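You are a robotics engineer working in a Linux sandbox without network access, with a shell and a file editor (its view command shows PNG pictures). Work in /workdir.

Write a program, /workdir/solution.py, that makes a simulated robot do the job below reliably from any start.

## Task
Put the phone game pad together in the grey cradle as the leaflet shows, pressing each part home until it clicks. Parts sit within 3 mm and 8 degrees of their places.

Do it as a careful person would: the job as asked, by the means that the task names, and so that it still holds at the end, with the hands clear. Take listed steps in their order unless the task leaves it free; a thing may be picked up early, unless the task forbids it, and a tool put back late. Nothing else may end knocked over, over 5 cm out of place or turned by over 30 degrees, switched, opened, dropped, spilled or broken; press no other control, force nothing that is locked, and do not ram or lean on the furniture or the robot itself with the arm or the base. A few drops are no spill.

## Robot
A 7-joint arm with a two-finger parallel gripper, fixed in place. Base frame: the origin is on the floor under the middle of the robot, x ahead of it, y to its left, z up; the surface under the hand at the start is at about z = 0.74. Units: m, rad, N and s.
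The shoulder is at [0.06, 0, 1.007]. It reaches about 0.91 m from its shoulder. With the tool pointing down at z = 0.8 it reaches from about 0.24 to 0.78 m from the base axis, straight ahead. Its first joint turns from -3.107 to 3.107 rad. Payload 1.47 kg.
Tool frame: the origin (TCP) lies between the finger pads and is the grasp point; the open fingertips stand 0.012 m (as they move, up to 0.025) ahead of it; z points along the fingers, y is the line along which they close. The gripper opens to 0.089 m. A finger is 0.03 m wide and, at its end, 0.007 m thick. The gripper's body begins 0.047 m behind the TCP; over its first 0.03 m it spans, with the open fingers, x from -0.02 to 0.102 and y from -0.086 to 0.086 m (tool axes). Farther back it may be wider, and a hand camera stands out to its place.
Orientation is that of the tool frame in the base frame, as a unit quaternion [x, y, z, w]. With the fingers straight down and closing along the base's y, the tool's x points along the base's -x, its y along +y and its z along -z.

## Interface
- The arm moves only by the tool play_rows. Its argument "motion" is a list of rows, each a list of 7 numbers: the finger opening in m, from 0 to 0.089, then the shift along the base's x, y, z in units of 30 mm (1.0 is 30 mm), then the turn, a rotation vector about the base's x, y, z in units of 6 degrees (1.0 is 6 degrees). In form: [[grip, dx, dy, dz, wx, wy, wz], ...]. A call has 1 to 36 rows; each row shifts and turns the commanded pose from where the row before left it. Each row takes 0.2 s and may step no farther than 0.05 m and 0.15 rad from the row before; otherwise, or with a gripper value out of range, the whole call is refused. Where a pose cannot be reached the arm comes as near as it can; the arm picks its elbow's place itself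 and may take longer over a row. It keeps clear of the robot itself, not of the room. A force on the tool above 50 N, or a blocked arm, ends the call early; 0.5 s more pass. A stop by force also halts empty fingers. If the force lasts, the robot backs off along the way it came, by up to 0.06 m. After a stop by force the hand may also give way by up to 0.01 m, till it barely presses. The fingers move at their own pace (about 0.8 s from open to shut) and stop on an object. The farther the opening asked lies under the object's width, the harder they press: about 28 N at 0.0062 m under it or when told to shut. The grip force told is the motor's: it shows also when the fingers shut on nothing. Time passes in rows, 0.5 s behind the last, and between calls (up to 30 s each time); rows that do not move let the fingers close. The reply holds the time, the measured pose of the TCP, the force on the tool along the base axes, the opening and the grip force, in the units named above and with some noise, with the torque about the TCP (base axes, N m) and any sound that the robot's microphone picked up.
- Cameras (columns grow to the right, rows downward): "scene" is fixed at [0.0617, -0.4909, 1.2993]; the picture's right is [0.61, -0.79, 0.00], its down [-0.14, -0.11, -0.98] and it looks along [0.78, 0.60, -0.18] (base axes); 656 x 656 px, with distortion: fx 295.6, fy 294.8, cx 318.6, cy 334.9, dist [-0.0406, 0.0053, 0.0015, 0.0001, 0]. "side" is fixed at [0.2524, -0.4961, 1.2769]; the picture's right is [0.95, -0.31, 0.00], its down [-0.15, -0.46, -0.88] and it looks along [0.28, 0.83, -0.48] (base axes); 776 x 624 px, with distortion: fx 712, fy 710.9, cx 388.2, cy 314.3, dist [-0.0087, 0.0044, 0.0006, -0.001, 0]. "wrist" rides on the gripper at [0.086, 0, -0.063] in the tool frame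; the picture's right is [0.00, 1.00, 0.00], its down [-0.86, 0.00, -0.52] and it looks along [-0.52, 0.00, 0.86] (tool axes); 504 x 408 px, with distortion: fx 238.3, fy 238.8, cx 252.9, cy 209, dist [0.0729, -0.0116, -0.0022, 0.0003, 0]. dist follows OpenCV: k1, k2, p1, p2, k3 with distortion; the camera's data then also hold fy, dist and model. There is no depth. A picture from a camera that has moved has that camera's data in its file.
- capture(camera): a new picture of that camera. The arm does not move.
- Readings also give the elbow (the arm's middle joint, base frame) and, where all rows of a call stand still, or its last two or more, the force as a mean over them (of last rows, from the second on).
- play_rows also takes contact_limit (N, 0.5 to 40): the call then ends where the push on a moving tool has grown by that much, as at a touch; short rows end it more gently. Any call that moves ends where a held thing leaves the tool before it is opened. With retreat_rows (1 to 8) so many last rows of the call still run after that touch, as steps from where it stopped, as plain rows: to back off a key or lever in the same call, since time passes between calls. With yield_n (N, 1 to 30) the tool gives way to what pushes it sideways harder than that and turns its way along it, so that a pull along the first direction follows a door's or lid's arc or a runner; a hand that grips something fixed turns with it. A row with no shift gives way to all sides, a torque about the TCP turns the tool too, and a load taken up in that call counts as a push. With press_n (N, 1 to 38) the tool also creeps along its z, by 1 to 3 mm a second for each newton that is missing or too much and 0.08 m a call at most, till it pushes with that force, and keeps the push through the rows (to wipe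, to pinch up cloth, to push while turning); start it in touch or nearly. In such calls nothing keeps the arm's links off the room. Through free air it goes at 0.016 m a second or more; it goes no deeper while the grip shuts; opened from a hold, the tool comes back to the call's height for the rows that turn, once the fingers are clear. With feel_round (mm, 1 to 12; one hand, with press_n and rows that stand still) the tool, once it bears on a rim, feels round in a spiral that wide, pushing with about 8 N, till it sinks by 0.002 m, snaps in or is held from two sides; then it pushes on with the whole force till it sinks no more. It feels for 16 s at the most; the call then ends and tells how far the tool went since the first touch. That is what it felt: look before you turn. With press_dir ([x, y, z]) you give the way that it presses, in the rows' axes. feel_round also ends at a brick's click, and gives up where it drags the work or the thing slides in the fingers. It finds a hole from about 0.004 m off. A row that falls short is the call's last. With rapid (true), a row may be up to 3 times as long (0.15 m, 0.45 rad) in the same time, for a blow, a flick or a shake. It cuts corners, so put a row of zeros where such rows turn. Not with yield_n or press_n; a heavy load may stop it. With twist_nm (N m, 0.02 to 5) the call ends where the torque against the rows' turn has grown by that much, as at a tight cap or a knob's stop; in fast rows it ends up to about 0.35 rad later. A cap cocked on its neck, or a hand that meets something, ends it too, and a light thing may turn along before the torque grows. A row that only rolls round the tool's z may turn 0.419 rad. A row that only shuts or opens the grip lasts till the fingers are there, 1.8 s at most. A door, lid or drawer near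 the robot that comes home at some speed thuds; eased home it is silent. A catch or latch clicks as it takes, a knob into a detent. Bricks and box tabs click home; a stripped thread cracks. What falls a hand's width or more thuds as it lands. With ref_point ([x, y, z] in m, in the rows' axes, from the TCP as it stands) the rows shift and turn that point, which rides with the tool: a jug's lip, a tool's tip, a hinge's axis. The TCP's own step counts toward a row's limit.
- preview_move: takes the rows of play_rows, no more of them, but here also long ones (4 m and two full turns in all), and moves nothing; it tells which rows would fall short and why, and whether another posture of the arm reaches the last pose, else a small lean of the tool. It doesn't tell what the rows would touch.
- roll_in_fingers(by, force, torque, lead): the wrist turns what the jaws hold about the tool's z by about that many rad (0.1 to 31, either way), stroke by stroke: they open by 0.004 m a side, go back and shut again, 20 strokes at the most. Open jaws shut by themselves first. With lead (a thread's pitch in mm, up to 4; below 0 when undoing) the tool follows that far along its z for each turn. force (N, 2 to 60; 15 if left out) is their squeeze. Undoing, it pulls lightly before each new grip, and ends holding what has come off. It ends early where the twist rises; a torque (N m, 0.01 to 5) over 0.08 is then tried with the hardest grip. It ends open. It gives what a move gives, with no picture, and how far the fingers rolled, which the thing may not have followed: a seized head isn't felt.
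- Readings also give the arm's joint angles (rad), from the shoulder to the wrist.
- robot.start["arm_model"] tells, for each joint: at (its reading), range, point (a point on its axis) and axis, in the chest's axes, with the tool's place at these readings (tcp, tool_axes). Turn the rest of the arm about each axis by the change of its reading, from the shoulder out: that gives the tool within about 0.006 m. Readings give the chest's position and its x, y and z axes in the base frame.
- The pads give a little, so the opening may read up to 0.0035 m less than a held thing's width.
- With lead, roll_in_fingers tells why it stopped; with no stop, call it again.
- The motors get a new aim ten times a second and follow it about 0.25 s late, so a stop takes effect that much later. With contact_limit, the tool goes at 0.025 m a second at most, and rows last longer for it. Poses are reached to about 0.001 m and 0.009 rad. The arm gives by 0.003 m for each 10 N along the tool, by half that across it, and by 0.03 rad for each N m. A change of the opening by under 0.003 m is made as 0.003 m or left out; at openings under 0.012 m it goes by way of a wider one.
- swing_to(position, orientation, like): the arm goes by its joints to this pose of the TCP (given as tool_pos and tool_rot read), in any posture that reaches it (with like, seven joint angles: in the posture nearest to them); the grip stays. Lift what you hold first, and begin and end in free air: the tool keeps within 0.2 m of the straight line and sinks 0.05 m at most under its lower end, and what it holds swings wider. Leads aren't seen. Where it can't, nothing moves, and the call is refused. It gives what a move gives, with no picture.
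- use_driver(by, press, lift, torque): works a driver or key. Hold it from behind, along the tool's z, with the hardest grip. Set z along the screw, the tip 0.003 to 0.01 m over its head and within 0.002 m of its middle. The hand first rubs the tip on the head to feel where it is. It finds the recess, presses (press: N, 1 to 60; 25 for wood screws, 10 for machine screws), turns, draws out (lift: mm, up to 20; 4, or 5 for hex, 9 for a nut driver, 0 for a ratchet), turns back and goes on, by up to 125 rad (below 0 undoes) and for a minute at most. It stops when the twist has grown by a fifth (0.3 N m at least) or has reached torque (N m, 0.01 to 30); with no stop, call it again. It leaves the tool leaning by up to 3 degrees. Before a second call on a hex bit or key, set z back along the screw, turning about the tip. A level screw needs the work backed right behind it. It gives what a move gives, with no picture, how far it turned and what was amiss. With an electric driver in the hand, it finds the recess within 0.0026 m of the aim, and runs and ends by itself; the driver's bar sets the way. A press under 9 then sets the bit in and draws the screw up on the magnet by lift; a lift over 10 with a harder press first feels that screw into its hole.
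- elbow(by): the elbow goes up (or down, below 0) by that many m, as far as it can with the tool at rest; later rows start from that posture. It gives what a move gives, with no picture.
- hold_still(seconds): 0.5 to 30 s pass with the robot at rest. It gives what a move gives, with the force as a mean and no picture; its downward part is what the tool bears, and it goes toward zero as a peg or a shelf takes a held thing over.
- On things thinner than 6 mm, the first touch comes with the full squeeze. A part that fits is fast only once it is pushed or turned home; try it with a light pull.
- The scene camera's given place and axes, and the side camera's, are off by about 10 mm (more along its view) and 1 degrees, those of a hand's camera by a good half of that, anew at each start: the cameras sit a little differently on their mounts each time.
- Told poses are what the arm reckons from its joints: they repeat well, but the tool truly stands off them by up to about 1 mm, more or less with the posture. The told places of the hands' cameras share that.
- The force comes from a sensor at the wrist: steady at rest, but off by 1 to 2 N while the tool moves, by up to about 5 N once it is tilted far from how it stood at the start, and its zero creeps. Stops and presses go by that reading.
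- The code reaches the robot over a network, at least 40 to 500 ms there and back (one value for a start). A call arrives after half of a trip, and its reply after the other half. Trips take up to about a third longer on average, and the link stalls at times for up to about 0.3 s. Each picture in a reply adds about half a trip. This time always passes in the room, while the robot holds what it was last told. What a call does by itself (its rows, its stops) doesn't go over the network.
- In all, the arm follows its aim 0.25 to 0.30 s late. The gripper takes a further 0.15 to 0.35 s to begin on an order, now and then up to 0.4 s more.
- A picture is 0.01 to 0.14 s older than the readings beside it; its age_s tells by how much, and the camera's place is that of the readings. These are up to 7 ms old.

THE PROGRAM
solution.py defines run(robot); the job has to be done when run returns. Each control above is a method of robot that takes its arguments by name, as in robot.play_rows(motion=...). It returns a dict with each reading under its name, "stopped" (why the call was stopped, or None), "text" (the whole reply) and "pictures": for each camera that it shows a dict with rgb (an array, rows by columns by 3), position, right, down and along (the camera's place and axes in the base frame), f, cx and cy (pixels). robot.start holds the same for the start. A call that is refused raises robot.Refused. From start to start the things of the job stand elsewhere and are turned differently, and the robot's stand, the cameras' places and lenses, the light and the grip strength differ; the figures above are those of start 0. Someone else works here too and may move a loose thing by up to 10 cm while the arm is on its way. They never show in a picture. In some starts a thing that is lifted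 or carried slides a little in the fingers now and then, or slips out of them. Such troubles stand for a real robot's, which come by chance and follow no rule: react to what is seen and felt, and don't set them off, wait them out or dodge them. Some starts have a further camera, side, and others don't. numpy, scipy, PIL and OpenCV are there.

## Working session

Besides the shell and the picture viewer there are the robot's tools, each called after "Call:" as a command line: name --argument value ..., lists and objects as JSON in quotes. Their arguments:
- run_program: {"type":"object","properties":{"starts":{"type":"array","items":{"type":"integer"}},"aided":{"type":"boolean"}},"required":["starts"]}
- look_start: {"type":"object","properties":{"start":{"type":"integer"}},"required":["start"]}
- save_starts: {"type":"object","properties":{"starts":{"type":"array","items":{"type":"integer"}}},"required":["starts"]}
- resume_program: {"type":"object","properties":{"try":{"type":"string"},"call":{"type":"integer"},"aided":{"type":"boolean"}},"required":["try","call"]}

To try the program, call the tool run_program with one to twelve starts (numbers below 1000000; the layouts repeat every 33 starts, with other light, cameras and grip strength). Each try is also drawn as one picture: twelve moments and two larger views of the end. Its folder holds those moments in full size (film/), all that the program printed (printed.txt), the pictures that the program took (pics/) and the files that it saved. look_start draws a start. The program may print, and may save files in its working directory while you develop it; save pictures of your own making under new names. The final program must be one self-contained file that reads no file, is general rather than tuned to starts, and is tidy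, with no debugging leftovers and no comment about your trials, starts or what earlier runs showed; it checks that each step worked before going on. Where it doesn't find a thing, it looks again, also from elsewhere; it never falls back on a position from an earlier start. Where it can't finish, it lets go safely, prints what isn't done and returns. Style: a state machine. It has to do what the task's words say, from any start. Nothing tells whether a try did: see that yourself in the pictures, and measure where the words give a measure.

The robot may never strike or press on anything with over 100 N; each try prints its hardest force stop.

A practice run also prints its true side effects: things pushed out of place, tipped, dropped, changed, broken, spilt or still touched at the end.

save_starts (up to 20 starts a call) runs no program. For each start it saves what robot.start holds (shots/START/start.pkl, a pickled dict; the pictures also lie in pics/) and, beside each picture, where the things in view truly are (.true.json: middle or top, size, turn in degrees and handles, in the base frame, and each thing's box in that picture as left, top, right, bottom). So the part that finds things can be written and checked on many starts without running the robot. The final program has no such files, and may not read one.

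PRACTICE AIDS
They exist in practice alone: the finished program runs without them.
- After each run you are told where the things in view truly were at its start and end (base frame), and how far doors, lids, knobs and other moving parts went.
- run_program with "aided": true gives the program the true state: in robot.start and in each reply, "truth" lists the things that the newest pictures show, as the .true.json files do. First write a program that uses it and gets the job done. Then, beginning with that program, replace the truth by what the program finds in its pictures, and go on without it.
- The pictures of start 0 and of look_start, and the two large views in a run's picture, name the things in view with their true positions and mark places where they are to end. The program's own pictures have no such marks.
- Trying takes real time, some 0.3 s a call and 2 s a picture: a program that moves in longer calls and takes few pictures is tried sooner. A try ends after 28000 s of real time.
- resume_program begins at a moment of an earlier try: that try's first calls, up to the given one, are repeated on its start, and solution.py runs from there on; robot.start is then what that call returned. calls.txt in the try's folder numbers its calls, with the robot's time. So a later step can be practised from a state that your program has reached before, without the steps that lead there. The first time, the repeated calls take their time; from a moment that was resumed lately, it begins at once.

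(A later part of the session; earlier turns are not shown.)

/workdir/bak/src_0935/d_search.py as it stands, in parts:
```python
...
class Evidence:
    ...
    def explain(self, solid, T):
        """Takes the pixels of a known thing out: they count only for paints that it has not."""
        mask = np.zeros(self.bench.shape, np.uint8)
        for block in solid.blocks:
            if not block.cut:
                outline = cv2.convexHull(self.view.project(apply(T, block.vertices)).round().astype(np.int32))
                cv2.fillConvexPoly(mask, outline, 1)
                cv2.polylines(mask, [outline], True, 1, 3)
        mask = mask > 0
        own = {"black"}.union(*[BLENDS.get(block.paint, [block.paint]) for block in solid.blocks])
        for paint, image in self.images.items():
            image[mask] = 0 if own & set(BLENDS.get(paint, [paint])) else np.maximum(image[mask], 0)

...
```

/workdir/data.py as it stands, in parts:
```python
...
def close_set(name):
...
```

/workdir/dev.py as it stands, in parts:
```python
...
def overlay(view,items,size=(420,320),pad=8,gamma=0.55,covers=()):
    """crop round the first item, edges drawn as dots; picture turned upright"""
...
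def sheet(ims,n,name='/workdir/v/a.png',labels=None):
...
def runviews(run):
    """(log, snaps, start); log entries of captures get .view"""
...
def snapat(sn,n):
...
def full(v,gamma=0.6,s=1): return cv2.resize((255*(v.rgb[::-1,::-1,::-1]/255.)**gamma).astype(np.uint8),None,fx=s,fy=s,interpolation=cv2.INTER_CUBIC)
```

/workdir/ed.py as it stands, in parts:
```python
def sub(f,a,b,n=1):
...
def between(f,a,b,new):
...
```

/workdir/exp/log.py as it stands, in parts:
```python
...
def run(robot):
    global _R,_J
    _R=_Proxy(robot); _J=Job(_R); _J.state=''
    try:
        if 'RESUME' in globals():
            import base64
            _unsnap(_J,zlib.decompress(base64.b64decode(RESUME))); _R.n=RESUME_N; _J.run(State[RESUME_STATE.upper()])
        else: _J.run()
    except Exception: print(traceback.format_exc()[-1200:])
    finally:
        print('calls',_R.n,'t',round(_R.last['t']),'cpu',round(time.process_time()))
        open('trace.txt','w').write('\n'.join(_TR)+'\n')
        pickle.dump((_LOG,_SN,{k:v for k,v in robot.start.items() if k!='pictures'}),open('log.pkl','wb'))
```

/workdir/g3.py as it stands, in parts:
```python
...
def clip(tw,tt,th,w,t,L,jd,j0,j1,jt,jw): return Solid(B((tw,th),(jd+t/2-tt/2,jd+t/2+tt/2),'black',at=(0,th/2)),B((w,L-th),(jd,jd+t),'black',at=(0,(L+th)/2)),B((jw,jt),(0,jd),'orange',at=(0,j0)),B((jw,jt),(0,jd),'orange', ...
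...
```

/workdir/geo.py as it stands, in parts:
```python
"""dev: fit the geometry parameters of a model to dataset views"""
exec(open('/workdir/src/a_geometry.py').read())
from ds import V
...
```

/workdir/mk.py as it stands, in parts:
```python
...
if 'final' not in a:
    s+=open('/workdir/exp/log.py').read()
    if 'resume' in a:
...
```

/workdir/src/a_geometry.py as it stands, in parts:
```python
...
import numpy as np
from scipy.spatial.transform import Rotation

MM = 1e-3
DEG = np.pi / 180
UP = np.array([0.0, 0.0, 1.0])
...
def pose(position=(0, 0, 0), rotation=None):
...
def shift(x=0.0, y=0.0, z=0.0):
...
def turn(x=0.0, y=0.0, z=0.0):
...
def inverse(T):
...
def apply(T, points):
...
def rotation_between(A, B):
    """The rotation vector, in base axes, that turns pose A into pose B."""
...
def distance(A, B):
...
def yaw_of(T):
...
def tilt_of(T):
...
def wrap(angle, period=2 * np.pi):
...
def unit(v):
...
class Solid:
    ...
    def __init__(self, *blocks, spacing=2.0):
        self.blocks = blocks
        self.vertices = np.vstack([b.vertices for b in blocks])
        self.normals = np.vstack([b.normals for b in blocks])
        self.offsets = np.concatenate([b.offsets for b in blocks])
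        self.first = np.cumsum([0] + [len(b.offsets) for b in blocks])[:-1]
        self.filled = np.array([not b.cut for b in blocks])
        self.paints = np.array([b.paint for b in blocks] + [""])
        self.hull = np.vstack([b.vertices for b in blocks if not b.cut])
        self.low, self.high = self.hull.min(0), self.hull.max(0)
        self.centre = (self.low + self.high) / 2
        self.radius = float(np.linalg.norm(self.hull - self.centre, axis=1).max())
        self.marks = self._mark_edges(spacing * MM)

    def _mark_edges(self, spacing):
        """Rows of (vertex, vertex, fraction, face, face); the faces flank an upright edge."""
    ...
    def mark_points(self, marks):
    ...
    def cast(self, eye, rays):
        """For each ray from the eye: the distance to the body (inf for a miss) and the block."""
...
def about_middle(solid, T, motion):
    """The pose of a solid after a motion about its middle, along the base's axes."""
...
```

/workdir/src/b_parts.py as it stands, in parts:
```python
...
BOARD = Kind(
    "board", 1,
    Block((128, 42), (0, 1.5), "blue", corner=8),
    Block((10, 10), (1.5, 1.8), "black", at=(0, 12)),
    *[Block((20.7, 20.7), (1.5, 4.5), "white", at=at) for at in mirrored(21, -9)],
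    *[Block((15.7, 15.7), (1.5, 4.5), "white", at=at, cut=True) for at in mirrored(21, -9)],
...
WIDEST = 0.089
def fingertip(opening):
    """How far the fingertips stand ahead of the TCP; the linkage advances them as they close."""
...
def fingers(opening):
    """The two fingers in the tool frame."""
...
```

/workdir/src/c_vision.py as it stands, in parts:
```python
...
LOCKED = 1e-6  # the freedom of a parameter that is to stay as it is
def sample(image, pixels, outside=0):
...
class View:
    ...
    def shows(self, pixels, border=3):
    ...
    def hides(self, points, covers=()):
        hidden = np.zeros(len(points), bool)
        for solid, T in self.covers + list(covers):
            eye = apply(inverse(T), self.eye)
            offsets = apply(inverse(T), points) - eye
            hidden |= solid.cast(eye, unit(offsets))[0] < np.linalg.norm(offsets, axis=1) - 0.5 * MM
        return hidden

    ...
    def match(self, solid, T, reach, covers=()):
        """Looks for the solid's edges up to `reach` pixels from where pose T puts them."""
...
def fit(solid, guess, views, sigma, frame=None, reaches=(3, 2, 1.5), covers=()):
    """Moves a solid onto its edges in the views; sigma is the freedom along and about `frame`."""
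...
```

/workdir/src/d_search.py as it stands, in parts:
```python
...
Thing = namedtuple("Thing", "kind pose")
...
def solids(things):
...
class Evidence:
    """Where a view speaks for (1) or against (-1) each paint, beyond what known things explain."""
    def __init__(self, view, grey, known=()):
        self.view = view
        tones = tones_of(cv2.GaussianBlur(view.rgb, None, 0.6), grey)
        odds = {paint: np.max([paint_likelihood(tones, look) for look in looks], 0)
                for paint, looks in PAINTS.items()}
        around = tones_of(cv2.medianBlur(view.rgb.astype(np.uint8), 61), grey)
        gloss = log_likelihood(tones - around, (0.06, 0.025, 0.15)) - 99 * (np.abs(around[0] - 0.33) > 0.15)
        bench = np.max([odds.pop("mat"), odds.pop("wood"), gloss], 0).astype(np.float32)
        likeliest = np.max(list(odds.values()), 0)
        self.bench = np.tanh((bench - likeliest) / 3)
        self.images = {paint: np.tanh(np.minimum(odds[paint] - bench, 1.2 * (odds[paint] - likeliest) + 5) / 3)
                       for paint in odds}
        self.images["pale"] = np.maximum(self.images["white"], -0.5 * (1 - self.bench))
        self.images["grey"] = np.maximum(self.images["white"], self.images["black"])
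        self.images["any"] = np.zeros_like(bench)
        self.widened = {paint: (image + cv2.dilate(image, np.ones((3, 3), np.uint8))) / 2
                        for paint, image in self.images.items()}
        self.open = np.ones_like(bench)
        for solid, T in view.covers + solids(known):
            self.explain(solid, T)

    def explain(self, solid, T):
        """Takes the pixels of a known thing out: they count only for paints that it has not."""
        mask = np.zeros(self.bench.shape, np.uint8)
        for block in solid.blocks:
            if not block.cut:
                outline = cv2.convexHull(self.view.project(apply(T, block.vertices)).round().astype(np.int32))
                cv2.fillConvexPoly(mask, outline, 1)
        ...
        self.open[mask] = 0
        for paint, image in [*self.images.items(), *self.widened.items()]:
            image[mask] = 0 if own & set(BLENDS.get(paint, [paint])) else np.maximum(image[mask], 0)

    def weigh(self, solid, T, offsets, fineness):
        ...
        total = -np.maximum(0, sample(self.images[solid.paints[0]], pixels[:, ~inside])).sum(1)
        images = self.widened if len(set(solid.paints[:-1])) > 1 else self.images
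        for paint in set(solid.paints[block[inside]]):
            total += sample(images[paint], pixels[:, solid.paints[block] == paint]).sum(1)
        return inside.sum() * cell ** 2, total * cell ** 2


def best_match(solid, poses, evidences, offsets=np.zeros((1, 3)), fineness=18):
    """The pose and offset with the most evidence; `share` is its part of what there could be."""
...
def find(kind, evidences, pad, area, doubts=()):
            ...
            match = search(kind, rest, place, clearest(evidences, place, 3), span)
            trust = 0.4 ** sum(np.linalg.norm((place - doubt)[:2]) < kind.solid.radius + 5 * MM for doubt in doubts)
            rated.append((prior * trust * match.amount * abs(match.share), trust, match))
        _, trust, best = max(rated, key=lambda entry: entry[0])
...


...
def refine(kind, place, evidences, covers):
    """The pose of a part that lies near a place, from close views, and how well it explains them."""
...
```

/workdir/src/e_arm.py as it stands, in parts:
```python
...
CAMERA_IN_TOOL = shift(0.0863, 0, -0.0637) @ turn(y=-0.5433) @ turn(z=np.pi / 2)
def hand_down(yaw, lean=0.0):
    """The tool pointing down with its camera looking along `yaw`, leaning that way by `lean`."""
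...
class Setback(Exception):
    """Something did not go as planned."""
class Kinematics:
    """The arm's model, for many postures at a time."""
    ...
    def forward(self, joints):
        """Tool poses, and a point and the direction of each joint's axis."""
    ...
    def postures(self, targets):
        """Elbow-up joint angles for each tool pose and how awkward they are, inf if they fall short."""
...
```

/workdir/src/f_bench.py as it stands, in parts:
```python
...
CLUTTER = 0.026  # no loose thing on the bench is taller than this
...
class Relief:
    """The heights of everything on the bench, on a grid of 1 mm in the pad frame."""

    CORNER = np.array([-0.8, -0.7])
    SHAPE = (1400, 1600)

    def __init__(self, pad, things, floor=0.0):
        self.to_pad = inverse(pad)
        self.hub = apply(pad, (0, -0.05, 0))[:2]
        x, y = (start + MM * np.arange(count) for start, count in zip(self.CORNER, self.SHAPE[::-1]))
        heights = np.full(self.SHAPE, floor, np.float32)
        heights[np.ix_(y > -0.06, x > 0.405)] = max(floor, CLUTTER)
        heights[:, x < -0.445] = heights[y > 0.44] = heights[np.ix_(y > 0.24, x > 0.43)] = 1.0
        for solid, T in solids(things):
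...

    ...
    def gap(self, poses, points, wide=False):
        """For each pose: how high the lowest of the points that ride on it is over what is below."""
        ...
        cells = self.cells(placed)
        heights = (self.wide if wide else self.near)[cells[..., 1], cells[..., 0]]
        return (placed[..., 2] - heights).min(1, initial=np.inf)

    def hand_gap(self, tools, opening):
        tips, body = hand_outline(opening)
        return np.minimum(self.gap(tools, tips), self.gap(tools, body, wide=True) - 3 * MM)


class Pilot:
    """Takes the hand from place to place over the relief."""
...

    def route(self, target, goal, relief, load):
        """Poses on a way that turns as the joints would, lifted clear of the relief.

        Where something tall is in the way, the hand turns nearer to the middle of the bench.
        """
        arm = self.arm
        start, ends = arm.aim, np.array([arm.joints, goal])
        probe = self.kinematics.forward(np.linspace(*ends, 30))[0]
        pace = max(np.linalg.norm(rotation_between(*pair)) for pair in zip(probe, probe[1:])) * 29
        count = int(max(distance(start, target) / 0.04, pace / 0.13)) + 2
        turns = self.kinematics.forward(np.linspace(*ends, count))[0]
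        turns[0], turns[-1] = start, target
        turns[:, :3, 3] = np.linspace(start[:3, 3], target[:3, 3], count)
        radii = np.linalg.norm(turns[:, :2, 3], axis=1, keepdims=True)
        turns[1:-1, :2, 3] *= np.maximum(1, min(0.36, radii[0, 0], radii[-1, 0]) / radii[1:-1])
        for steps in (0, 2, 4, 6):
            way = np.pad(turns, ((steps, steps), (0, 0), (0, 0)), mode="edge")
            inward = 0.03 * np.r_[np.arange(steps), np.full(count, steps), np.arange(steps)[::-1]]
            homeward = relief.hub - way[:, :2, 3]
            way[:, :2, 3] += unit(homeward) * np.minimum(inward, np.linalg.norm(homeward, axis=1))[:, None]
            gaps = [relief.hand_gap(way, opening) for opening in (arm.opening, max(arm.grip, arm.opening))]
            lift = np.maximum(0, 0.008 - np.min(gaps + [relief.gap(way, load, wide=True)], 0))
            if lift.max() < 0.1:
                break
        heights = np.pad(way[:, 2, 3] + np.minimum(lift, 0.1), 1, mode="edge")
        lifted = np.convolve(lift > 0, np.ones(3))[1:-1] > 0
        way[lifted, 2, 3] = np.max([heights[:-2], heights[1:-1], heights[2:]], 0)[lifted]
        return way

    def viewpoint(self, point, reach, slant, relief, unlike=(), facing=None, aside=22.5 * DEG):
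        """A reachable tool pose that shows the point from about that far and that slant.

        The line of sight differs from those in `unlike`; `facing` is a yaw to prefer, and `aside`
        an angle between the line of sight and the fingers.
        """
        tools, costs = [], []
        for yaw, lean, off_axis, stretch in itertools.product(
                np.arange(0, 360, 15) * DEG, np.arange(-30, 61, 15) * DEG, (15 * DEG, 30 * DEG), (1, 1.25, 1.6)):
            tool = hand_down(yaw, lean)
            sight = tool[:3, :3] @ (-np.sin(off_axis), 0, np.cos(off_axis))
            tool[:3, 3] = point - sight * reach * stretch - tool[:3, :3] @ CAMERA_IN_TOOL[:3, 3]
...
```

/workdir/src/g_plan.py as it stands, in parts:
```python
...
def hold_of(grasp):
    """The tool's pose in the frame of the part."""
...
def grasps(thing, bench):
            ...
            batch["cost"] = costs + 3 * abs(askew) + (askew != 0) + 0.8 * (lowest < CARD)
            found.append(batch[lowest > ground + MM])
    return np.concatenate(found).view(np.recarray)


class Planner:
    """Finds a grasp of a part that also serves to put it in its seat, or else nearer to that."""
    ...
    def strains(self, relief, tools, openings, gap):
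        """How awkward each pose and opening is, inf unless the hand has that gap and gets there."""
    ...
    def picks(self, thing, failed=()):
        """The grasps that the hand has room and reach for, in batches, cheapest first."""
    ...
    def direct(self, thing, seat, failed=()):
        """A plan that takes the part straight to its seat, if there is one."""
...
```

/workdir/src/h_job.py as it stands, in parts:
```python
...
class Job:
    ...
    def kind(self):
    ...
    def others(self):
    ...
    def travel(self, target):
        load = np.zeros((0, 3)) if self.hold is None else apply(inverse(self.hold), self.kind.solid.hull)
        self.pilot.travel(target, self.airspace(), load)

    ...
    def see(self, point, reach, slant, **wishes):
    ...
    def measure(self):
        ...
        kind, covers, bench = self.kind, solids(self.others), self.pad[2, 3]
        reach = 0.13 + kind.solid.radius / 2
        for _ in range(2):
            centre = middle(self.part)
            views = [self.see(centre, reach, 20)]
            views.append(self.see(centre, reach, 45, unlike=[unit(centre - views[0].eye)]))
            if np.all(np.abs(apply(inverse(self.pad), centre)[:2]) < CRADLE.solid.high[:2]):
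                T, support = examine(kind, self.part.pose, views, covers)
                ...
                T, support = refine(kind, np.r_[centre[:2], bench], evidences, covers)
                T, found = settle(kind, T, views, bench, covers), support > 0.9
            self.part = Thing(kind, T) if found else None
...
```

```bash
cd /workdir && OMP_NUM_THREADS=1 python t15.py 020 | cut -c1-900; W=500 ./tr.sh 020_start71 56 130 | grep -v "^\[[0-9]*\] \(ADVANCE\|RECOVER\)"
```

```text
020_start67 180:cell [-1. -0.1 -0.2] t0>0 | 214:board [-0.2 1.2 0.2] t1>1 | 274:stick [ 0.5 -0.4 -0.2] t18>8 | 348:red b [0.2 1. 0.9] t0>0 | 393:orang [-1.1 -0.9 0.1] t1>0 | 438:white [-0.8 -0.6 0.3] t1>1 | 461:purpl [ 1. -0.2 0.1] t0>0 | 483:thumb [-0.9 0.3 0.3] t0>1 | 507:thumb [0.4 0.5 0.8] t1>1 | 515:thumb [0.3 0.3 0.8] t1>1 | 526:thumb [-0.7 0.9 0.7] t1>3 | 537:thumb [-0.1 -0.  0.7] t1>3 | 548:thumb [-0.8 -0.  1. ] t1>1
020_start68 74:shell [0.2 0.6 5.5] t0>0 | 83:shell [0.2 0.2 4. ] t0>1 | 92:shell [0.5 0.6 5.1] t0>1 | 101:shell [0.2 0. 4.5] t0>1 | 109:shell [ 0.9 -0.1 3. ] t0>0
020_start70 78:shell [-2. -0.3 0.7] t1>1 | 159:motor [ 0.2 -1. -0.4] t0>0 | 182:cell [0.3 1.1 0.2] t0>0 | 220:board [ 0.6 -1.1 0. ] t0>0 | 254:stick [ 0.1 -0.5 0.8] t0>1 | 278:stick [-0.4 -1.4 0.3] t0>0 | 307:cover [-1.4 -0.5 -0.1] t3>1 | 315:cover [-1.1 -0.4 0.3] t3>2 | 326:cover [-0.9 -0.3 -0.3] t3>3 | 337:cover [-1.6 -0.6 0.1] t3>4 | 348:cover [-1.3 -0.9 -0.7] t3>2 | 402:red b [-1.1 -1.6 0.7] t0>1 | 424:steer [-0.5 -1.  0.4] t1>1 | 448:orang [-0.1 -1.9 -0.2] t1>0 | 470:teal [-0.2 -0.9 -0.4] t1>1 | 491:white [ 0.7 -1.  0.3] t0>0 | 513:purpl [1.3 0.4 0.1] t1>1 | 558:thumb [ 1.9 -0.3 -0.3] t0>0 | 581:thumb [-0.6 -1.4 -0.1] t0>0 | 589:thumb [-0.2 -1.2 0. ] t0>1 | 600:thumb [-0.3 -1.5 0.6] t0>3 | 611:thumb [-0.1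 -1.7 0.4] t0>3 | 622:thumb [-0.8 -1.8 0.1] t0>3
020_start71 102:motor [ 0.8 -0.8 0.2] t0>0 | 126:motor [-0.4 -0.2 0.8] t0>0 | 224:stick [-0.7 0.4 0.6] t15>9 | 248:stick [ 0.5 -0.5 1.1] t0>0 | 293:cover [ 0.1 0.4 -0.2] t0>3 | 304:cover [ 0.4 -0. -0.9] t0>3 | 315:cover [ 0.2 0.3 -1.2] t0>3
020_start72 72:shell [0.9 1.4 0.5] t0>0 | 128:motor [-1.2 -0.7 0.6] t1>1 | 154:motor [ 0. -1.2 0.3] t0>0 | 211:board [-1.4 0.  0.6] t1>1 | 243:stick [1. 0.6 0.4] t1>1 | 266:stick [-1.1 0.2 -0.1] t0>0 | 312:red b [-0.9 0.8 0.1] t2>2 | 337:steer [ 0.4 -0.7 1. ] t0>0 | 358:orang [-0.1 1.6 0.2] t0>0 | 379:teal [-1.  0.6 -0.1] t0>0 | 401:white [-0.5 1.5 -0.6] t0>1
020_start73 136:motor [-0.9 0.4 0. ] t0>0 | 161:motor [-0.5 0.  0.5] t90>90 | 181:motor [-0.5 0.1 -0.2] t90>28 | 221:cell [0.4 1.5 0.3] t0>0 | 254:board [ 1.1 -0.5 0.1] t0>0 | 286:stick [ 1.3 0.4 -0.3] t0>1 | 335:cover [ 0.8 -0.9 0.3] t0>0 | 366:red b [-1. -0.  0.5] t0>0 | 486:purpl [ 0.6 -1.1 -0.5] t1>1
020_start75 72:shell [0.6 0.5 0.5] t0>0 | 193:board [ 1. -0.3 0.3] t1>1 | 228:stick [-0.3 0.7 0.8] t0>0 | 277:cover [-0.3 0.4 0.3] t4>4 | 304:red b [-0.9 0.6 1. ] t0>1 | 327:steer [-0.3 -0.4 0.9] t0>0
020_start82 147:cell [-1.  1.2 -0.1] t0>0 | 180:board [-0.  0.3 1.1] t1>1 | 295:red b [ 0.9 0.5 -0.3] t0>0 | 375:teal [-0.2 0.5 0.2] t90>28 | 396:teal [-0.9 0.1 0.3] t1>1 | 420:white [-0.  1. -0.4] t1>1 | 465:thumb [-0.3 1.2 0.4] t0>0
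020_start87 105:motor [-0.8 -0.6 0.6] t0>0 | 129:motor [ 0.9 -0.3 0.6] t0>0 | 153:cell [0. 0. 0.9] t0>0
020_start97 137:motor [ 0.1 -0.7 0.5] t16>13 | 268:stick [ 0.6 -0.3 0.9] t0>0 | 300:cover [ 0.3 -0.4 -0.4] t0>3 | 308:cover [-0.1 -0.2 -0.9] t0>4 | 319:cover [ 0.2 -0.1 -0.1] t0>4 | 330:cover [ 0.2 -0.3 -0. ] t0>5 | 471:teal [-0.1 0.8 -0.1] t90>28 | 627:thumb [-0.9 0.  0.9] t0>1 | 635:thumb [-1. -0.5 1. ] t0>0 | 646:thumb [-0.8 0.3 1. ] t0>0 | 657:thumb [-0.8 -0.1 0.8] t0>1 | 668:thumb [-0.7 0.5 1. ] t0>0
 | find shell 0.85 [-52.1 153. 3.9] y-180.0 t0.0 | find cover 0.68 [135.7 159. 4. ] y3.4 t0.0 | find board 0.52 [-227.6 147.5 11.9] y3.4 t0.0 | find cell 0.58 [270.3 39.7 12.1] y-176.6 t0.0 | find phone clip 0.84 [130.9 -137.5 14.5] y30.0 t90.0 | find steering key 0.82 [-117.3 -93.5 -0. ] y130.0 t0.0 | find stick module 0.58 [-121.1 14.1 4. ] y150.0 t0.0 | find stick module 0.49 [36.6 -190. 0.1] y90.0 t0.0 | find thumb cap 0.67 [-95.3 66.4 -0.1] y90.0 t0.0 | find thumb cap 0.69 [-369.3 45. -0.1]
[57] LOCATE 0 shell | refine [-52.4 153.3 4.4] y-0.2 t0.0 1.29 | fit shell [0.11 -0.07 0. ] [0. -0. -0.] 0.41 | at [-52.3 153.2 3.9] y-0.2 t0.0 plan home w58/66 l0>-0 [-0.5 0. 2.4] cpu17
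[63] PICK 0 shell | fit shell [0.02 -0.3 0. ] [0. -0. -0.1] 0.5
[72] CARRY 0 shell | fit shell [0.33 0.03 0. ] [-0. 0. 0.2] 0.46 | fit cradle [0.36 0.57 0. ] [-0. 0. 0.] 0.79
[76] SEAT 0 shell | c2 [-0.2 -0.3 0.2] F [-0.3 -0.2 0.4] LIM  | p5 [-0.2 -0.3 -0. ] F [0.5 -0.3 3.6] | p1 [-0.3 -0.8 0.1] F [-0. -0.2 0.5] 
[82] INSPECT 0 shell | examine [-0.4 -0. 12.5] y-0.0 t0.2 0.59
[87] LOCATE 1 motor | refine [312.2 -153.5 0.8] y-137.0 t0.0 1.58 | fit motor [-0.16 -0.16 0. ] [0. -0. -0.3] 0.8 | at [312. -153.7 0.1] y-137.3 t0.0 plan home w24/32 l25>25 [11.1 0. 10.6] cpu12
[92] PICK 1 motor | fit motor [-0.47 0.16 -0. ] [-0. 0. 0.3] 0.99
[99] CARRY 1 motor | fit motor [0.03 0. 0. ] [0. -0. -0.4] 0.76 | fit cradle [-0.14 0.13 0. ] [-0. 0. 0.] 0.88 | fit shell [-0.2 -0.11 -0. ] [-0. 0. 0.2] 0.3
[102] SEAT 1 motor | c2 [-0.2 0.4 1. ] F [1. 0. -0.8] LIM  | p5 [0. 0.8 0.8] F [0.6 0.2 2.4] | p10 [0.5 0.6 0.4] F [-0.2 0. 3.9] | p16 [0.4 0.3 -0.8] F [-0.1 0. 14.3] snap | p1 [0.3 -0.8 -0.6] F [1.1 1.4 1.8] 
[110] LOCATE 2 motor | refine [358.9 35.5 0.2] y132.0 t0.0 1.65 | fit motor [-0. -0.01 0. ] [0. -0. -0.] 0.95 | at [358.9 35.5 0.1] y132.0 t0.0 plan home w24/32 l-25>-25 [-11.1 -0. 10.6] cpu11
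[115] PICK 2 motor | fit motor [-0.25 0.64 -0. ] [0. -0. -0.2] 0.95
[123] CARRY 2 motor | fit motor [0.27 -0.08 0. ] [-0. 0. 0.2] 0.71 | fit cradle [-0.26 0.26 -0. ] [-0. 0. 0.] 0.49 | fit shell [0.68 -0.21 0. ] [0. -0. -0.1] 0.26
[126] SEAT 2 motor | c2 [-0.4 0.1 1.3] F [-0.5 -0.7 1.7] LIM  | p5 [-0.4 0.6 1.2] F [-0.3 -1.5 5.3] | p10 [-0.3 0.9 1. ] F [-0.3 -1.9 8.8] 
```

```bash
cd /workdir && cat > lg.py <<'E'
"""lg.py RUN from to [name]: raw replies"""
import os,sys; os.environ['OMP_NUM_THREADS']='1'
exec(open('/workdir/data.py').read())
log,sn,st=runviews(sys.argv[1]); J=snapat(sn,int(sys.argv[2])+1); nm=sys.argv[4] if len(sys.argv)>4 else J.kind.name; P=inverse(J.pad)
for e in log:
    if int(sys.argv[2])<=e['n']<=int(sys.argv[3]):
        r=e['reply']; tr=[((apply(P,t['centre'])*1000).round().astype(int).tolist(),round(t['yaw']-yaw_of(J.pad)/DEG),t['tilt']) for t in r.get('truth') or [] if nm.split()[-1 if 'butt' not in nm else 0] in t['name']]
        print(e['n'],e['state'][:4],e['name'][:4],e['args'].get('motion',''),*([r['opening'],r['gripper_force'],(np.array(r['contact_force'])@J.pad[:3,:3]).round(1),(apply(P,r['tool_pos'])*1000).round(1),(r['stopped'] or '')[:50],r.get('heard','')] if 'opening' in r else []),tr)
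E
python lg.py 020_start68 69 75; W=330 ./tr.sh 020_start72 405 470 | grep -v "^\[[0-9]*\] \(ADVANCE\|RECOVER\|SURV\)"; W=330 ./tr.sh 020_start73 510 570 | grep -v "^\[[0-9]*\] \(ADVANCE\|RECOVER\|SURV\)";  W=400 ./tr.sh 020_start75 378 412 | grep -v "^\[[0-9]*\] \(ADVANCE\|RECOVER\|SURV\)"; W=400 ./tr.sh 020_start87 168 200 | grep -v "^\[[0-9]*\] \(ADVANCE\|RECOVER\|SURV\)"; W=300 ./tr.sh 020_start97 495 560 | grep -v "^\[[0-9]*\] \(ADVANCE\|RECOVER\|SURV\)"
```

```text
69 pick play 1 0.0656 0.0 [ 0.6 -0.3  0.1] [ -2.2 160.8  38.7]   [([-3, 162, 14], -3, 0)]
70 pick play 4 0.0656 0.1 [ 0.6 -0.2 -0.1] [ -2.7 161.4  27.6]   [([-3, 162, 14], -3, 0)]
71 pick play 1 0.058 27.4 [ 0.5 -0.4 -0.1] [ -2.8 161.4  27.9]   [([-3, 161, 14], -3, 0)]
72 pick capt  [([-3, 161, 14], -3, 0)]
73 carr play 7 0.058 27.5 [ 0.8 -0.3 -0.7] [-1.8 -1.2 58.4]   [([-2, -1, 39], 0, 0)]
74 carr capt  [([-2, -1, 39], 0, 0)]
75 seat play 1 0.058 27.7 [ 0.7 -0.5 -0.8] [-1.  0. 56.]   [([-1, 0, 37], 0, 0)]
 | p10 [-0.5 0.7 -0.1] F [0.8 -1.9 9.9] snap | p1 [-0.2 -0.1 0.1] F [-0.2 0.7 2.6] 
[408] LOCATE 13 purple button | refine [44.8 -58.9 -0.7] y89.9 t0.0 0.78 | fit purple button [-0.18 0.11 0. ] [0. -0. -0.] 0.45 | !! Setback('it is not where it was expected')
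[443] LOCATE 13 purple button | refine [45.4 -58.8 0.9] y89.9 t0.0 0.78 | fit purple button [-0.23 0.05 0. ] [-0. -0. -0.] 0.43 | !! Setback('it is not where it was expected')

 | fit thumb cap [-0.37 0.24 -0. ] [0. 0. -0.] 0.47 | fit cradle [0.27 -0.02 0. ] [0. -0. -0.] 0.75 | fit cover [0.38 -0.05 0. ] [0. -0. -0.1] 0.63
[510] SEAT 14 thumb cap | c2 [-0.5 0.4 1.1] F [0.6 0.3 0.2] LIM  | p5 [-0.6 1.1 0.9] F [0.2 0.2 4.2] | p10 [-0.7 1.1 0.7] F [0.8 -0.7 8.9] | p16 [-0.8 0.5 -0.4] F [1. -0.9 14. ] snap | p1 [-0.4 -0.3 -0.3] F [-1. 2.1 1.7] 
[518] LOCATE 15 thumb cap | refine [-107.3 19. 0. ] y90.0 t0.0 0.89 | fit thumb cap [0.05 -0.04 0. ] [-0. 0. -0.] 0.36 | !! Setback('it is not where it was expected')
[547] LOCATE 15 thumb cap | refine [-415.9 -364.9 12.7] y122.1 t90.0 -0.66 | fit thumb cap [0.11 0.18 -0. ] [0. -0. -0.1] 0.17 | !! Setback('it is not where it was expected')

 | p16 [0.3 0.9 -1.3] F [1.9 -0.5 14.8] snap | p1 [1.4 -0.2 -1.4] F [1.7 -0.3 2.3] | {} [0.4 -1. 29.9] F [2.5 -2.5 3.6] pop
[381] INSPECT 11 teal button | examine [65.8 14. 37.6] y-0.5 t0.5 0.93
[386] PRESS 11 teal button | c2 [0.5 0.4 37.6] F [1.6 -0.7 0.2] LIM  | p4} [0.4 0.8 37.2] F [2. -1.2 4.4] | p10 [0.2 1. 35.6] F [2.6 -1.8 8.6] snap | p1 [1.3 -0.7 36. ] F [1.5 -0.2 0.9] 
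[393] LOCATE 12 white button | refine [-286. -75.1 4.6] y176.4 t90.0 1.31 | fit white button [0.08 -0.04 -0. ] [0. 0. 1.4] 0.72 | at [-285.8 -75.2 5.3] y177.8 t90.0 plan BENCH [-120. -215.8 5.1] y-180.0 t90.0 w12/20 l-12>-12 [2.2 -0.9 5.8] cpu28
[397] PICK 12 white button | fit white button [0.43 0.05 -0. ] [-0. -0. -1.4] 0.98 | !! Setback('the fingers met something')
[404] LOCATE 12 white button | refine [-286.1 -74.7 5.6] y175.5 t90.0 1.45 | fit white button [0.02 0.05 -0. ] [-0. -0. -0.] 0.86 | at [-286.1 -74.7 5.3] y175.5 t90.0 plan BENCH [-120. -204.2 5.1] y0.0 t90.0 w12/20 l12>12 [2.2 -0.9 5.8] cpu27
[410] PICK 12 white button

 | p16 [-0.9 0.4 31.3] F [0.5 -3.3 14.9] snap | p1 [-0.1 -2.5 31.6] F [-0.1 -0.5 1. ] 
[170] LOCATE 4 board | refine [-185.9 149.1 11.5] y3.1 t0.0 1.51 | fit board [-0.02 -0.21 -0. ] [0. -0. -0.] 0.75 | at [-185.9 148.9 11.8] y3.1 t0.0 plan home w42/82 l-57>-57 [45.6 0. 7.8] cpu13
[176] PICK 4 board | fit board [0.46 -0.23 0. ] [-0. 0. 0.1] 0.9 | !! Setback('the fingers did not close on it')
[187] LOCATE 4 board | refine [-197.6 140.5 12.7] y30.1 t0.0 1.54 | fit board [-0.13 0.2 0. ] [-0. 0. 0.1] 0.71 | refine [-197.2 140.4 12.6] y30.1 t0.0 1.55 | fit board [-0.07 0.21 0. ] [-0. 0. 0.1] 0.74 | !! Setback('there is no way to take it')
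[198] LOCATE 4 board


[495] LOCATE 12 white button | refine [278.7 -362.3 4.5] y179.2 t90.0 0.0 | fit white button [0.29 -0.01 -0. ] [0. 0. 0.5] 0.27 | !! Setback('it is not where it was expected')
[530] LOCATE 12 white button | refine [-406.3 64.7 -0.6] y90.0 t0.0 0.89 | fit white button [0.31 -0.26 0. ] [-0. 0. -0.] 0.59 | !! Setback('it is not where it was expected')
```

```bash
cd /workdir && python lg.py 020_start75 401 404; python lg.py 020_start87 181 187; python lg.py 020_start75 376 382; OMP_NUM_THREADS=1 python cvmake.py >/dev/null; cat > t20.py <<'E'
"""t20.py name:n,n  refine + show with details"""
exec(open('data.py').read())
import sys
ims=[];L=[]
for a in sys.argv[1:]:
    name,ns=a.split(':')
    for d in close_set(name):
        if str(d['n']) in ns.split(','):
            k=d['kind']; c=apply(d['guess'],k.solid.centre); E=[Evidence(v,d['grey'],d['others']) for v in d['views']]
            f=refine(k,np.r_[c[:2],d['pad'][2,3]],E,solids(d['others']))
            for v,e in zip(d['views'],E):
                s=fit(k.solid,f.pose,[v],[LOCKED]*6,reaches=(1.5,),covers=solids(d['others'])).support; sh=best_match(k.solid,[f.pose],[e],fineness=60).share
                ims.append(overlay(v,[(k.solid,f.pose)],size=(300,260),pad=22,gamma=0.5)); L.append(f"{name[-2:]} {d['n']} {f.support:.2f} e{s:.2f} p{sh:.2f} t{tilt_of(f.pose)/DEG:.0f}")
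sheet(ims,4,labels=L)
E
OMP_NUM_THREADS=1 python t20.py 020_start72:408,443 020_start73:518 020_start97:530 020_start75:393,404
```

```text
401 pick play 1 0.0195 0.1 [ 1.3 -0.6 -0.1] [-282.6  -68.9   59.4]   [([-286, -69, 5], 176, 90)]
402 pick play 1 0.0195 0.0 [ 1.4 -0.1 -0. ] [-282.8  -68.8   41.2]   [([-286, -69, 5], 176, 90)]
403 pick play 5 0.0195 0.0 [ 2.7 -1.1  3.1] [-283.   -68.3   31.6]   [([-286, -69, 5], 176, 90)]
404 pick play 1 0.0195 0.1 [ 1.7 -0.4 -2. ] [-281.1  -69.7   60.8]   [([-286, -69, 5], 176, 90)]
181 pick capt  [([-186, 148, 13], 3, 0)]
182 pick play 1 0.0817 0.0 [-0.4 -0.1  0.7] [-121.4  146.1   61.7]   [([-186, 148, 13], 3, 0)]
183 pick play 1 0.0817 0.0 [-0.1 -0.2  0.5] [-121.3  145.8   44. ]   [([-186, 148, 13], 3, 0)]
184 pick play 4 0.0817 0.1 [-0.3 -0.3  0.5] [-121.6  146.3   32.6]   [([-186, 148, 13], 3, 0)]
185 pick play 1 0.0 22.1 [0.1 0.  1.1] [-121.7  146.1   32.9]   [([-198, 141, 13], 29, 0)]
186 pick play 1 0.0443 0.0 [-0.2 -0.2  0.6] [-121.8  145.8   32.5]   [([-198, 141, 13], 30, 0)]
187 pick play 1 0.0446 0.0 [-0.3 -0.   1.4] [-122.1  146.3   68.5]   [([-198, 141, 13], 30, 0)]
376 seat play 5 0.0099 27.8 [ 2.  -0.6  4.4] [65.9 14.7 67.4]   [([65, 15, 44], -56, 0)]
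377 seat play 5 0.0099 27.5 [ 2.1 -1.4  8.6] [66.  15.  66.9]   [([65, 15, 43], -56, 0)]
378 seat play 5 0.0099 28.0 [ 1.9 -0.5 14.8] [66.  14.9 66.9]  snap [([65, 15, 43], -56, 1)]
379 seat play 7 0.0099 28.0 [ 1.7 -0.3  2.3] [67.1 13.8 66.8]   [([66, 14, 43], -56, 1)]
380 seat play 1 0.0133 1.1 [ 2.5 -2.5  3.6] [66.9 12.7 66.9]  pop [([65, 14, 44], -55, 0)]
381 seat play 1 0.0127 0.0 [ 1.9  0.2 -0.5] [ 67.   13.1 100.9]   [([66, 13, 44], -55, 0)]
382 insp play 4 0.0889 0.1 [ 1.4 -0.7 -0.1] [119.3  13.4 106.7]   [([66, 13, 44], -55, 0)]
```

View /workdir/v/a.png

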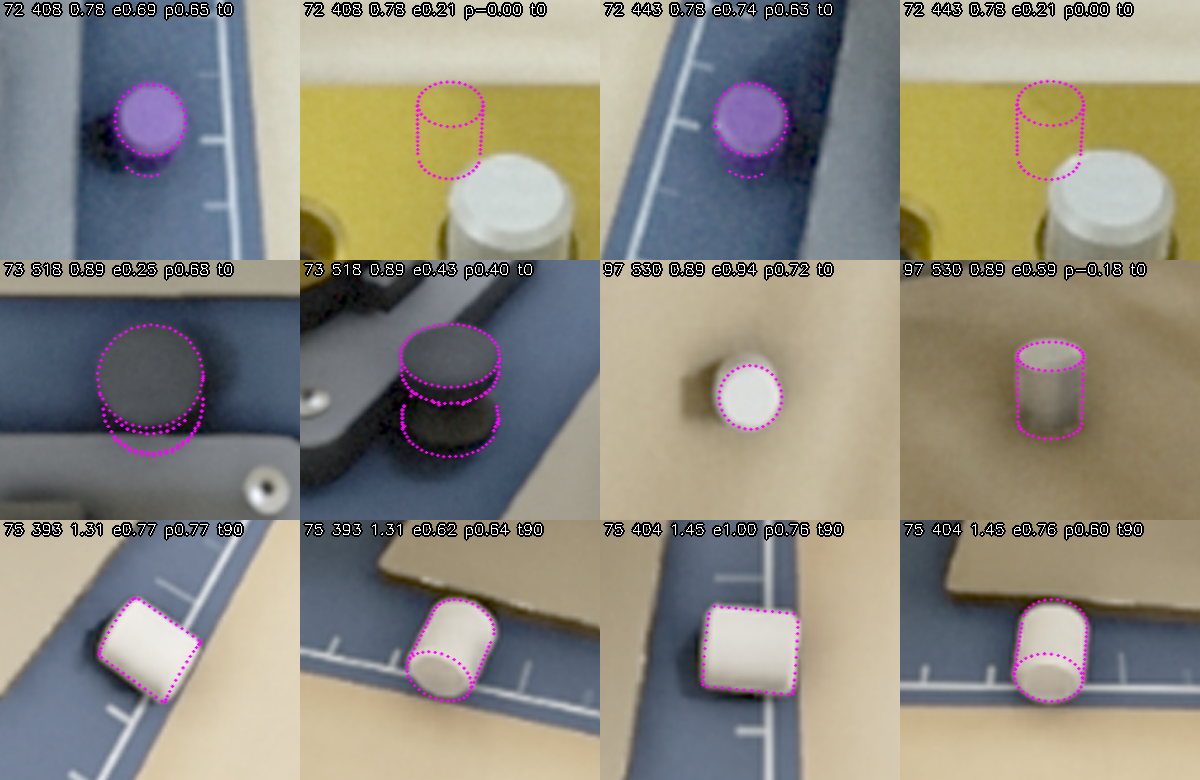

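```bash
cd /workdir
cat > t21.py <<'E'
import os,sys; os.environ['OMP_NUM_THREADS']='1'
exec(open('/workdir/data.py').read())
log,sn,st=runviews('020_start87'); J=snapat(sn,177); K=Kinematics(st); P=Planner(K,J.pad,J.others)
print(K.shoulder, J.part.pose[:3,3], np.linalg.norm(J.part.pose[:3,3]-K.shoulder))
def desc(p):
    if p is None: return '-----'
    g=p.grasp; H=hold_of(g); T2=p.goal@H; tip=apply(H,(0,0,fingertip(g.width)))*1000
    return f"a{g.askew/DEG:.0f} l{g.lean/DEG:.0f} x{tip[0]:.0f}"
rad=unit((J.part.pose[:3,3]-K.shoulder)*(1,1,0)); print('off radial',wrap(yaw_of(J.part.pose)-np.arctan2(rad[1],rad[0]),np.pi)/DEG)
ASKEW=ASKEW[:1]
for pull in (0,0.01,0.02,0.03):
    row=[]
    for yaw in (0,15,30,45,60):
        T=shift(*-rad*pull)@about_middle(BOARD.solid,J.part.pose,turn(z=yaw*DEG)); th=Thing(BOARD,T)
        b=next(P.picks(th),None)
        row.append(f"{yaw}: {0 if b is None else len(b)} {desc(P.direct(th,J.seat_pose))}")
    print(pull,' | '.join(row))
# reach table: max radius for tip at z=13mm by lean and lean azimuth offset
for lean in (0,25,33,45,57,62):
    row=[]
    for off in (0,15,30,45,60,90):
        rs=np.arange(0.7,0.98,0.005); a=np.arctan2(rad[1],rad[0])
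        tools=[shift(*(K.shoulder*(1,1,0)+rad*r+UP*0.755))@hand_down(a+np.pi+off*DEG,-lean*DEG)@shift(z=-fingertip(0.042)) for r in rs]
        ok=K.strains(tools)<np.inf; row.append(f'{rs[ok].max():.3f}' if ok.any() else '-')
    print(lean,row)
print(np.linalg.norm((J.part.pose[:3,3]-K.shoulder)[:2]))
E
python t21.py
```

```text
[0.0599 0.0001 1.0069] [ 0.8875 -0.2442  0.7531] 0.8994647189682604
off radial 64.22197220966935
0 0: 0 ----- | 15: 0 ----- | 30: 0 ----- | 45: 0 ----- | 60: 0 -----
0.01 0: 0 ----- | 15: 0 ----- | 30: 0 ----- | 45: 0 ----- | 60: 0 -----
0.02 0: 0 ----- | 15: 0 ----- | 30: 0 ----- | 45: 0 ----- | 60: 0 -----
0.03 0: 0 ----- | 15: 0 ----- | 30: 0 ----- | 45: 0 ----- | 60: 0 -----
0 ['0.715', '0.715', '0.715', '0.715', '0.715', '0.715']
25 ['0.820', '0.810', '0.800', '0.785', '0.760', '0.705']
33 ['0.840', '0.845', '0.820', '0.800', '0.775', '-']
45 ['0.870', '0.870', '0.845', '0.815', '0.780', '-']
57 ['0.875', '0.880', '0.860', '0.825', '0.780', '-']
62 ['-', '0.880', '0.860', '0.830', '0.785', '-']
0.8629094716850744
```

```bash
cd /workdir && sed -i 's/for yaw in (0,15,30,45,60)/for yaw in (0,-15,-25,-35,-45,-60)/; /^# reach table/,$d' t21.py && python t21.py
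```

```text
[0.0599 0.0001 1.0069] [ 0.8875 -0.2442  0.7531] 0.8994647189682604
off radial 64.22197220966935
0 0: 0 ----- | -15: 0 ----- | -25: 6 a0 l-57 x28 | -35: 35 a0 l-45 x25 | -45: 61 a0 l-33 x41 | -60: 66 a0 l-33 x37
0.01 0: 0 ----- | -15: 0 ----- | -25: 15 a0 l-45 x43 | -35: 62 a0 l-33 x41 | -45: 98 a0 l-33 x19 | -60: 110 a0 l-25 x36
0.02 0: 0 ----- | -15: 0 ----- | -25: 30 a0 l-45 x25 | -35: 91 a0 l-33 x37 | -45: 124 a0 l-25 x45 | -60: 134 a0 l-25 x36
0.03 0: 0 ----- | -15: 5 a0 l-57 x32 | -25: 84 a0 l-33 x37 | -35: 141 a0 l-25 x36 | -45: 159 a0 l-25 x36 | -60: 158 a0 l-25 x27
```

```bash
cd /workdir && cp -r src bak/src_1215 && python - <<'E'
from ed import *
# memory and speed
sub('d_search.py','''        self.widened = {paint: (image + cv2.dilate(image, np.ones((3, 3), np.uint8))) / 2
                        for paint, image in self.images.items()}
''','')
sub('d_search.py',"for paint, image in [*self.images.items(), *self.widened.items()]:","for paint, image in self.images.items():")
sub('d_search.py','''        images = self.widened if len(set(solid.paints[:-1])) > 1 else self.images
        for paint in set(solid.paints[block[inside]]):
            total += sample(images[paint], pixels[:, solid.paints[block] == paint]).sum(1)
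''','''        for paint in set(solid.paints[block[inside]]):
            image = self.images[paint]
            if len(set(solid.paints[:-1])) > 1:
                image = cv2.addWeighted(image, 0.5, cv2.dilate(image, None), 0.5, 0)
            total += sample(image, pixels[:, solid.paints[block] == paint]).sum(1)
''')
sub('c_vision.py','''        for solid, T in self.covers + list(covers):
            eye = apply(inverse(T), self.eye)
            offsets = apply(inverse(T), points) - eye
            hidden |= solid.cast(eye, unit(offsets))[0] < np.linalg.norm(offsets, axis=1) - 0.5 * MM
''','''        rays, ranges = unit(points - self.eye), np.linalg.norm(points - self.eye, axis=1)
        for solid, T in self.covers + list(covers):
            centre = apply(T, solid.centre) - self.eye
            near = centre @ centre - (rays @ centre) ** 2 < solid.radius ** 2
            if near.any():
                depths = solid.cast(apply(inverse(T), self.eye), rays[near] @ T[:3, :3])[0]
                hidden[near] |= depths < ranges[near] - 0.5 * MM
''')
sub('c_vision.py','''        seen = self.shows(pixels, border) \\
            & ~self.hides(points + across, covers) & ~self.hides(points - across, covers)
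''','''        hidden = self.hides(np.vstack([points + across, points - across]), covers)
        seen = self.shows(pixels, border) & ~hidden.reshape(2, -1).any(0)
''')
# finds outside the bench do not count
sub('d_search.py','''            trust = 0.4 ** sum(np.linalg.norm((place - doubt)[:2]) < kind.solid.radius + 5 * MM for doubt in doubts)
''','''            centre = apply(match.pose, kind.solid.centre)
            trust = 0.4 ** sum(np.linalg.norm((centre - doubt)[:2]) < kind.solid.radius + 5 * MM for doubt in doubts)
            trust *= all(low < value < high for value, (low, high) in zip(apply(inverse(pad), centre), area))
''')
sub('h_job.py',"support > 0.9","support > 0.65")
# dense points of a body
sub('a_geometry.py','''        self.marks = self._mark_edges(spacing * MM)
''','''        self.marks = self._mark_edges(spacing * MM)
        self.skin = np.vstack([self.hull, self.mark_points(self.marks)[0][::3]])
''')
sub('h_job.py',"apply(inverse(self.hold), self.kind.solid.hull)","apply(inverse(self.hold), self.kind.solid.skin)")
# relief
sub('f_bench.py','''        heights = np.full(self.SHAPE, floor, np.float32)
        heights[np.ix_(y > -0.06, x > 0.405)] = max(floor, CLUTTER)
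        heights[:, x < -0.445] = heights[y > 0.44]''','''        heights = np.zeros(self.SHAPE, np.float32)
        heights[np.ix_(y > -0.06, x > 0.405)] = CLUTTER
        heights[:, x < -0.455] = heights[y > 0.44]''')
sub('f_bench.py','''        self.to_pad = inverse(pad)
''','''        self.to_pad, self.floor = inverse(pad), floor
''')
sub('f_bench.py','''    """The heights of everything on the bench, on a grid of 1 mm in the pad frame."""

    CORNER = np.array([-0.8, -0.7])
    SHAPE = (1400, 1600)
''','''    """The heights of everything on the bench, on a grid of 1 mm in the pad frame; `floor` is the least."""

    CORNER = np.array([-0.5, -0.45])
    SHAPE = (950, 1100)
''')
sub('f_bench.py','''        heights = (self.wide if wide else self.near)[cells[..., 1], cells[..., 0]]
        return (placed[..., 2] - heights).min(1, initial=np.inf)
''','''        heights = (self.wide if wide else self.near)[cells[..., 1], cells[..., 0]]
        return (placed[..., 2] - np.maximum(heights, self.floor)).min(1, initial=np.inf)

    def sight_gap(self, point, sights, radius):
        """For each line of sight to a thing of that radius: how high it passes over the others."""
        rays = apply(self.to_pad, point - sights[:, None] * np.arange(radius + 3 * MM, 0.13, 2 * MM)[:, None])
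        cells = self.cells(rays)
        return (rays[..., 2] - self.near[cells[..., 1], cells[..., 0]]).min(1)
''')
between('f_bench.py',"    def route(self",None,'''    def route(self, target, goal, relief, load):
        """Poses on a way that turns as the joints would, lifted clear of the relief.

        Where something tall is in the way, the hand turns nearer to the middle of the bench.
        """
        arm, fine = self.arm, 4
        start, ends = arm.aim, np.array([arm.joints, goal])
        probe = self.kinematics.forward(np.linspace(*ends, 30))[0]
        pace = max(np.linalg.norm(rotation_between(*pair)) for pair in zip(probe, probe[1:])) * 29
        count = fine * (int(max(distance(start, target) / 0.04, pace / 0.13)) + 1) + 1
        turns = self.kinematics.forward(np.linspace(*ends, count))[0]
        turns[0], turns[-1] = start, target
        turns[:, :3, 3] = np.linspace(start[:3, 3], target[:3, 3], count)
        radii = np.linalg.norm(turns[:, :2, 3], axis=1, keepdims=True)
        turns[1:-1, :2, 3] *= np.maximum(1, min(0.36, radii[0, 0], radii[-1, 0]) / radii[1:-1])
        for steps in np.array([0, 2, 4, 6]) * fine:
            way = np.pad(turns, ((steps, steps), (0, 0), (0, 0)), mode="edge")
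            inward = 0.03 / fine * np.r_[np.arange(steps), np.full(count, steps), np.arange(steps)[::-1]]
            homeward = relief.hub - way[:, :2, 3]
            way[:, :2, 3] += unit(homeward) * np.minimum(inward, np.linalg.norm(homeward, axis=1))[:, None]
            gaps = [relief.hand_gap(way, opening) for opening in (arm.opening, max(arm.grip, arm.opening))]
            lift = np.maximum(0, 0.011 - np.min(gaps + [relief.gap(way, load, wide=True)], 0))
            if lift.max() < 0.1:
                break
        needed = np.where(lift > 0, way[:, 2, 3] + np.minimum(lift, 0.1), 0)
        way[:, 2, 3] = np.maximum(way[:, 2, 3], maximum_filter1d(needed, 3 * fine + 1))
        return way[::fine]

    def viewpoint(self, point, reach, slant, relief, radius=0.1, unlike=(), facing=None, aside=22.5 * DEG):
        """A reachable tool pose that shows a thing of that radius from about that far and that slant.

        The line of sight differs from those in `unlike`; `facing` is a yaw to prefer, and `aside`
        an angle between the line of sight and the fingers.
        """
        tools, sights, costs = [], [], []
        for yaw, lean, off_axis, stretch in itertools.product(
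                np.arange(0, 360, 15) * DEG, np.arange(-30, 61, 15) * DEG, (15 * DEG, 30 * DEG), (1, 1.25, 1.6)):
            tool = hand_down(yaw, lean)
            sight = tool[:3, :3] @ (-np.sin(off_axis), 0, np.cos(off_axis))
            tool[:3, 3] = point - sight * reach * stretch - tool[:3, :3] @ CAMERA_IN_TOOL[:3, 3]
            likeness = sum(max(0, 45 * DEG - np.arccos(np.clip(sight @ other, -1, 1))) for other in unlike)
            turned = np.linalg.norm(rotation_between(self.arm.aim, tool)) if facing is None \\
                else 4 * abs(wrap(yaw - facing))
            tools.append(tool)
            sights.append(sight)
            costs.append(abs(np.arccos(-sight[2]) - slant) + 2 * likeness + 0.15 * turned
                         + 0.3 * abs(lean) + stretch + abs(off_axis - aside))
        blocked = np.clip(1 - relief.sight_gap(point, np.array(sights), radius) / (6 * MM), 0, 3)
        tools = np.array(tools)[np.argsort(costs + 0.6 * blocked)]
        tools = tools[relief.hand_gap(tools, WIDEST) > 0.015]
        for first in range(0, len(tools), 40):
            strains = self.kinematics.postures(tools[first:first + 40])[1]
            if strains.min() < np.inf:
                return tools[first + np.argmin(strains + 0.015 * np.arange(len(strains)))]
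        raise Setback("the camera cannot get there")
''')
sub('a_geometry.py',"from scipy.spatial","from scipy.ndimage import maximum_filter1d\nfrom scipy.spatial")
sub('h_job.py','''        reach = 0.13 + kind.solid.radius / 2
''','''        radius = kind.solid.radius
''')
sub('h_job.py','''            views = [self.see(centre, reach, 20)]
            views.append(self.see(centre, reach, 45, unlike=[unit(centre - views[0].eye)]))
''','''            views = []
            for slant in (20, 45):
                views.append(self.see(centre, 0.13 + radius / 2, slant, radius=radius,
                                      unlike=[unit(centre - view.eye) for view in views]))
''')
# askew only where both fingers meet the flat sides
sub('g_plan.py','''            found.append(batch[lowest > ground + MM])''','''            margin = np.ptp(patch[:, 0]) / 2 - width / 2 * abs(np.tan(askew)) - 0.012
            found.append(batch[(lowest > ground + MM) & ((askew == 0) | (np.abs(contacts[:, 0]) < max(margin, 2 * MM)))])''')
sub('exp/log.py',"'cpu',round(time.process_time()))","'cpu',round(time.process_time()),'MB',__import__('resource').getrusage(0).ru_maxrss//1024)")
E
python t22.py | head -11; python - <<'E'
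import os,sys; os.environ['OMP_NUM_THREADS']='1'
exec(open('/workdir/data.py').read())
log,sn,st=runviews('020_start87'); J=snapat(sn,175) if 0 else None
E
```

```text
shell [0.27 3.9  0.02 1.8  0.22]
motor [0.15 3.   0.02 0.4  0.21]
motor [0.16 2.52 0.02 0.67 0.21]
cell [0.14 1.53 0.02 1.29 0.23]
board [0.15 3.3  0.03 1.06 0.22]
stick module [0.16 1.23 0.02 0.79 0.2 ]
stick module [0.15 1.13 0.02 0.88 0.21]
cover [0.13 2.04 0.02 3.05 0.21]
red button [0.13 0.59 0.03 0.95 0.25]
steering key [0.15 2.14 0.02 0.89 0.2 ]
Thu Dec 24 12:15:40 2026    /tmp/prof
```

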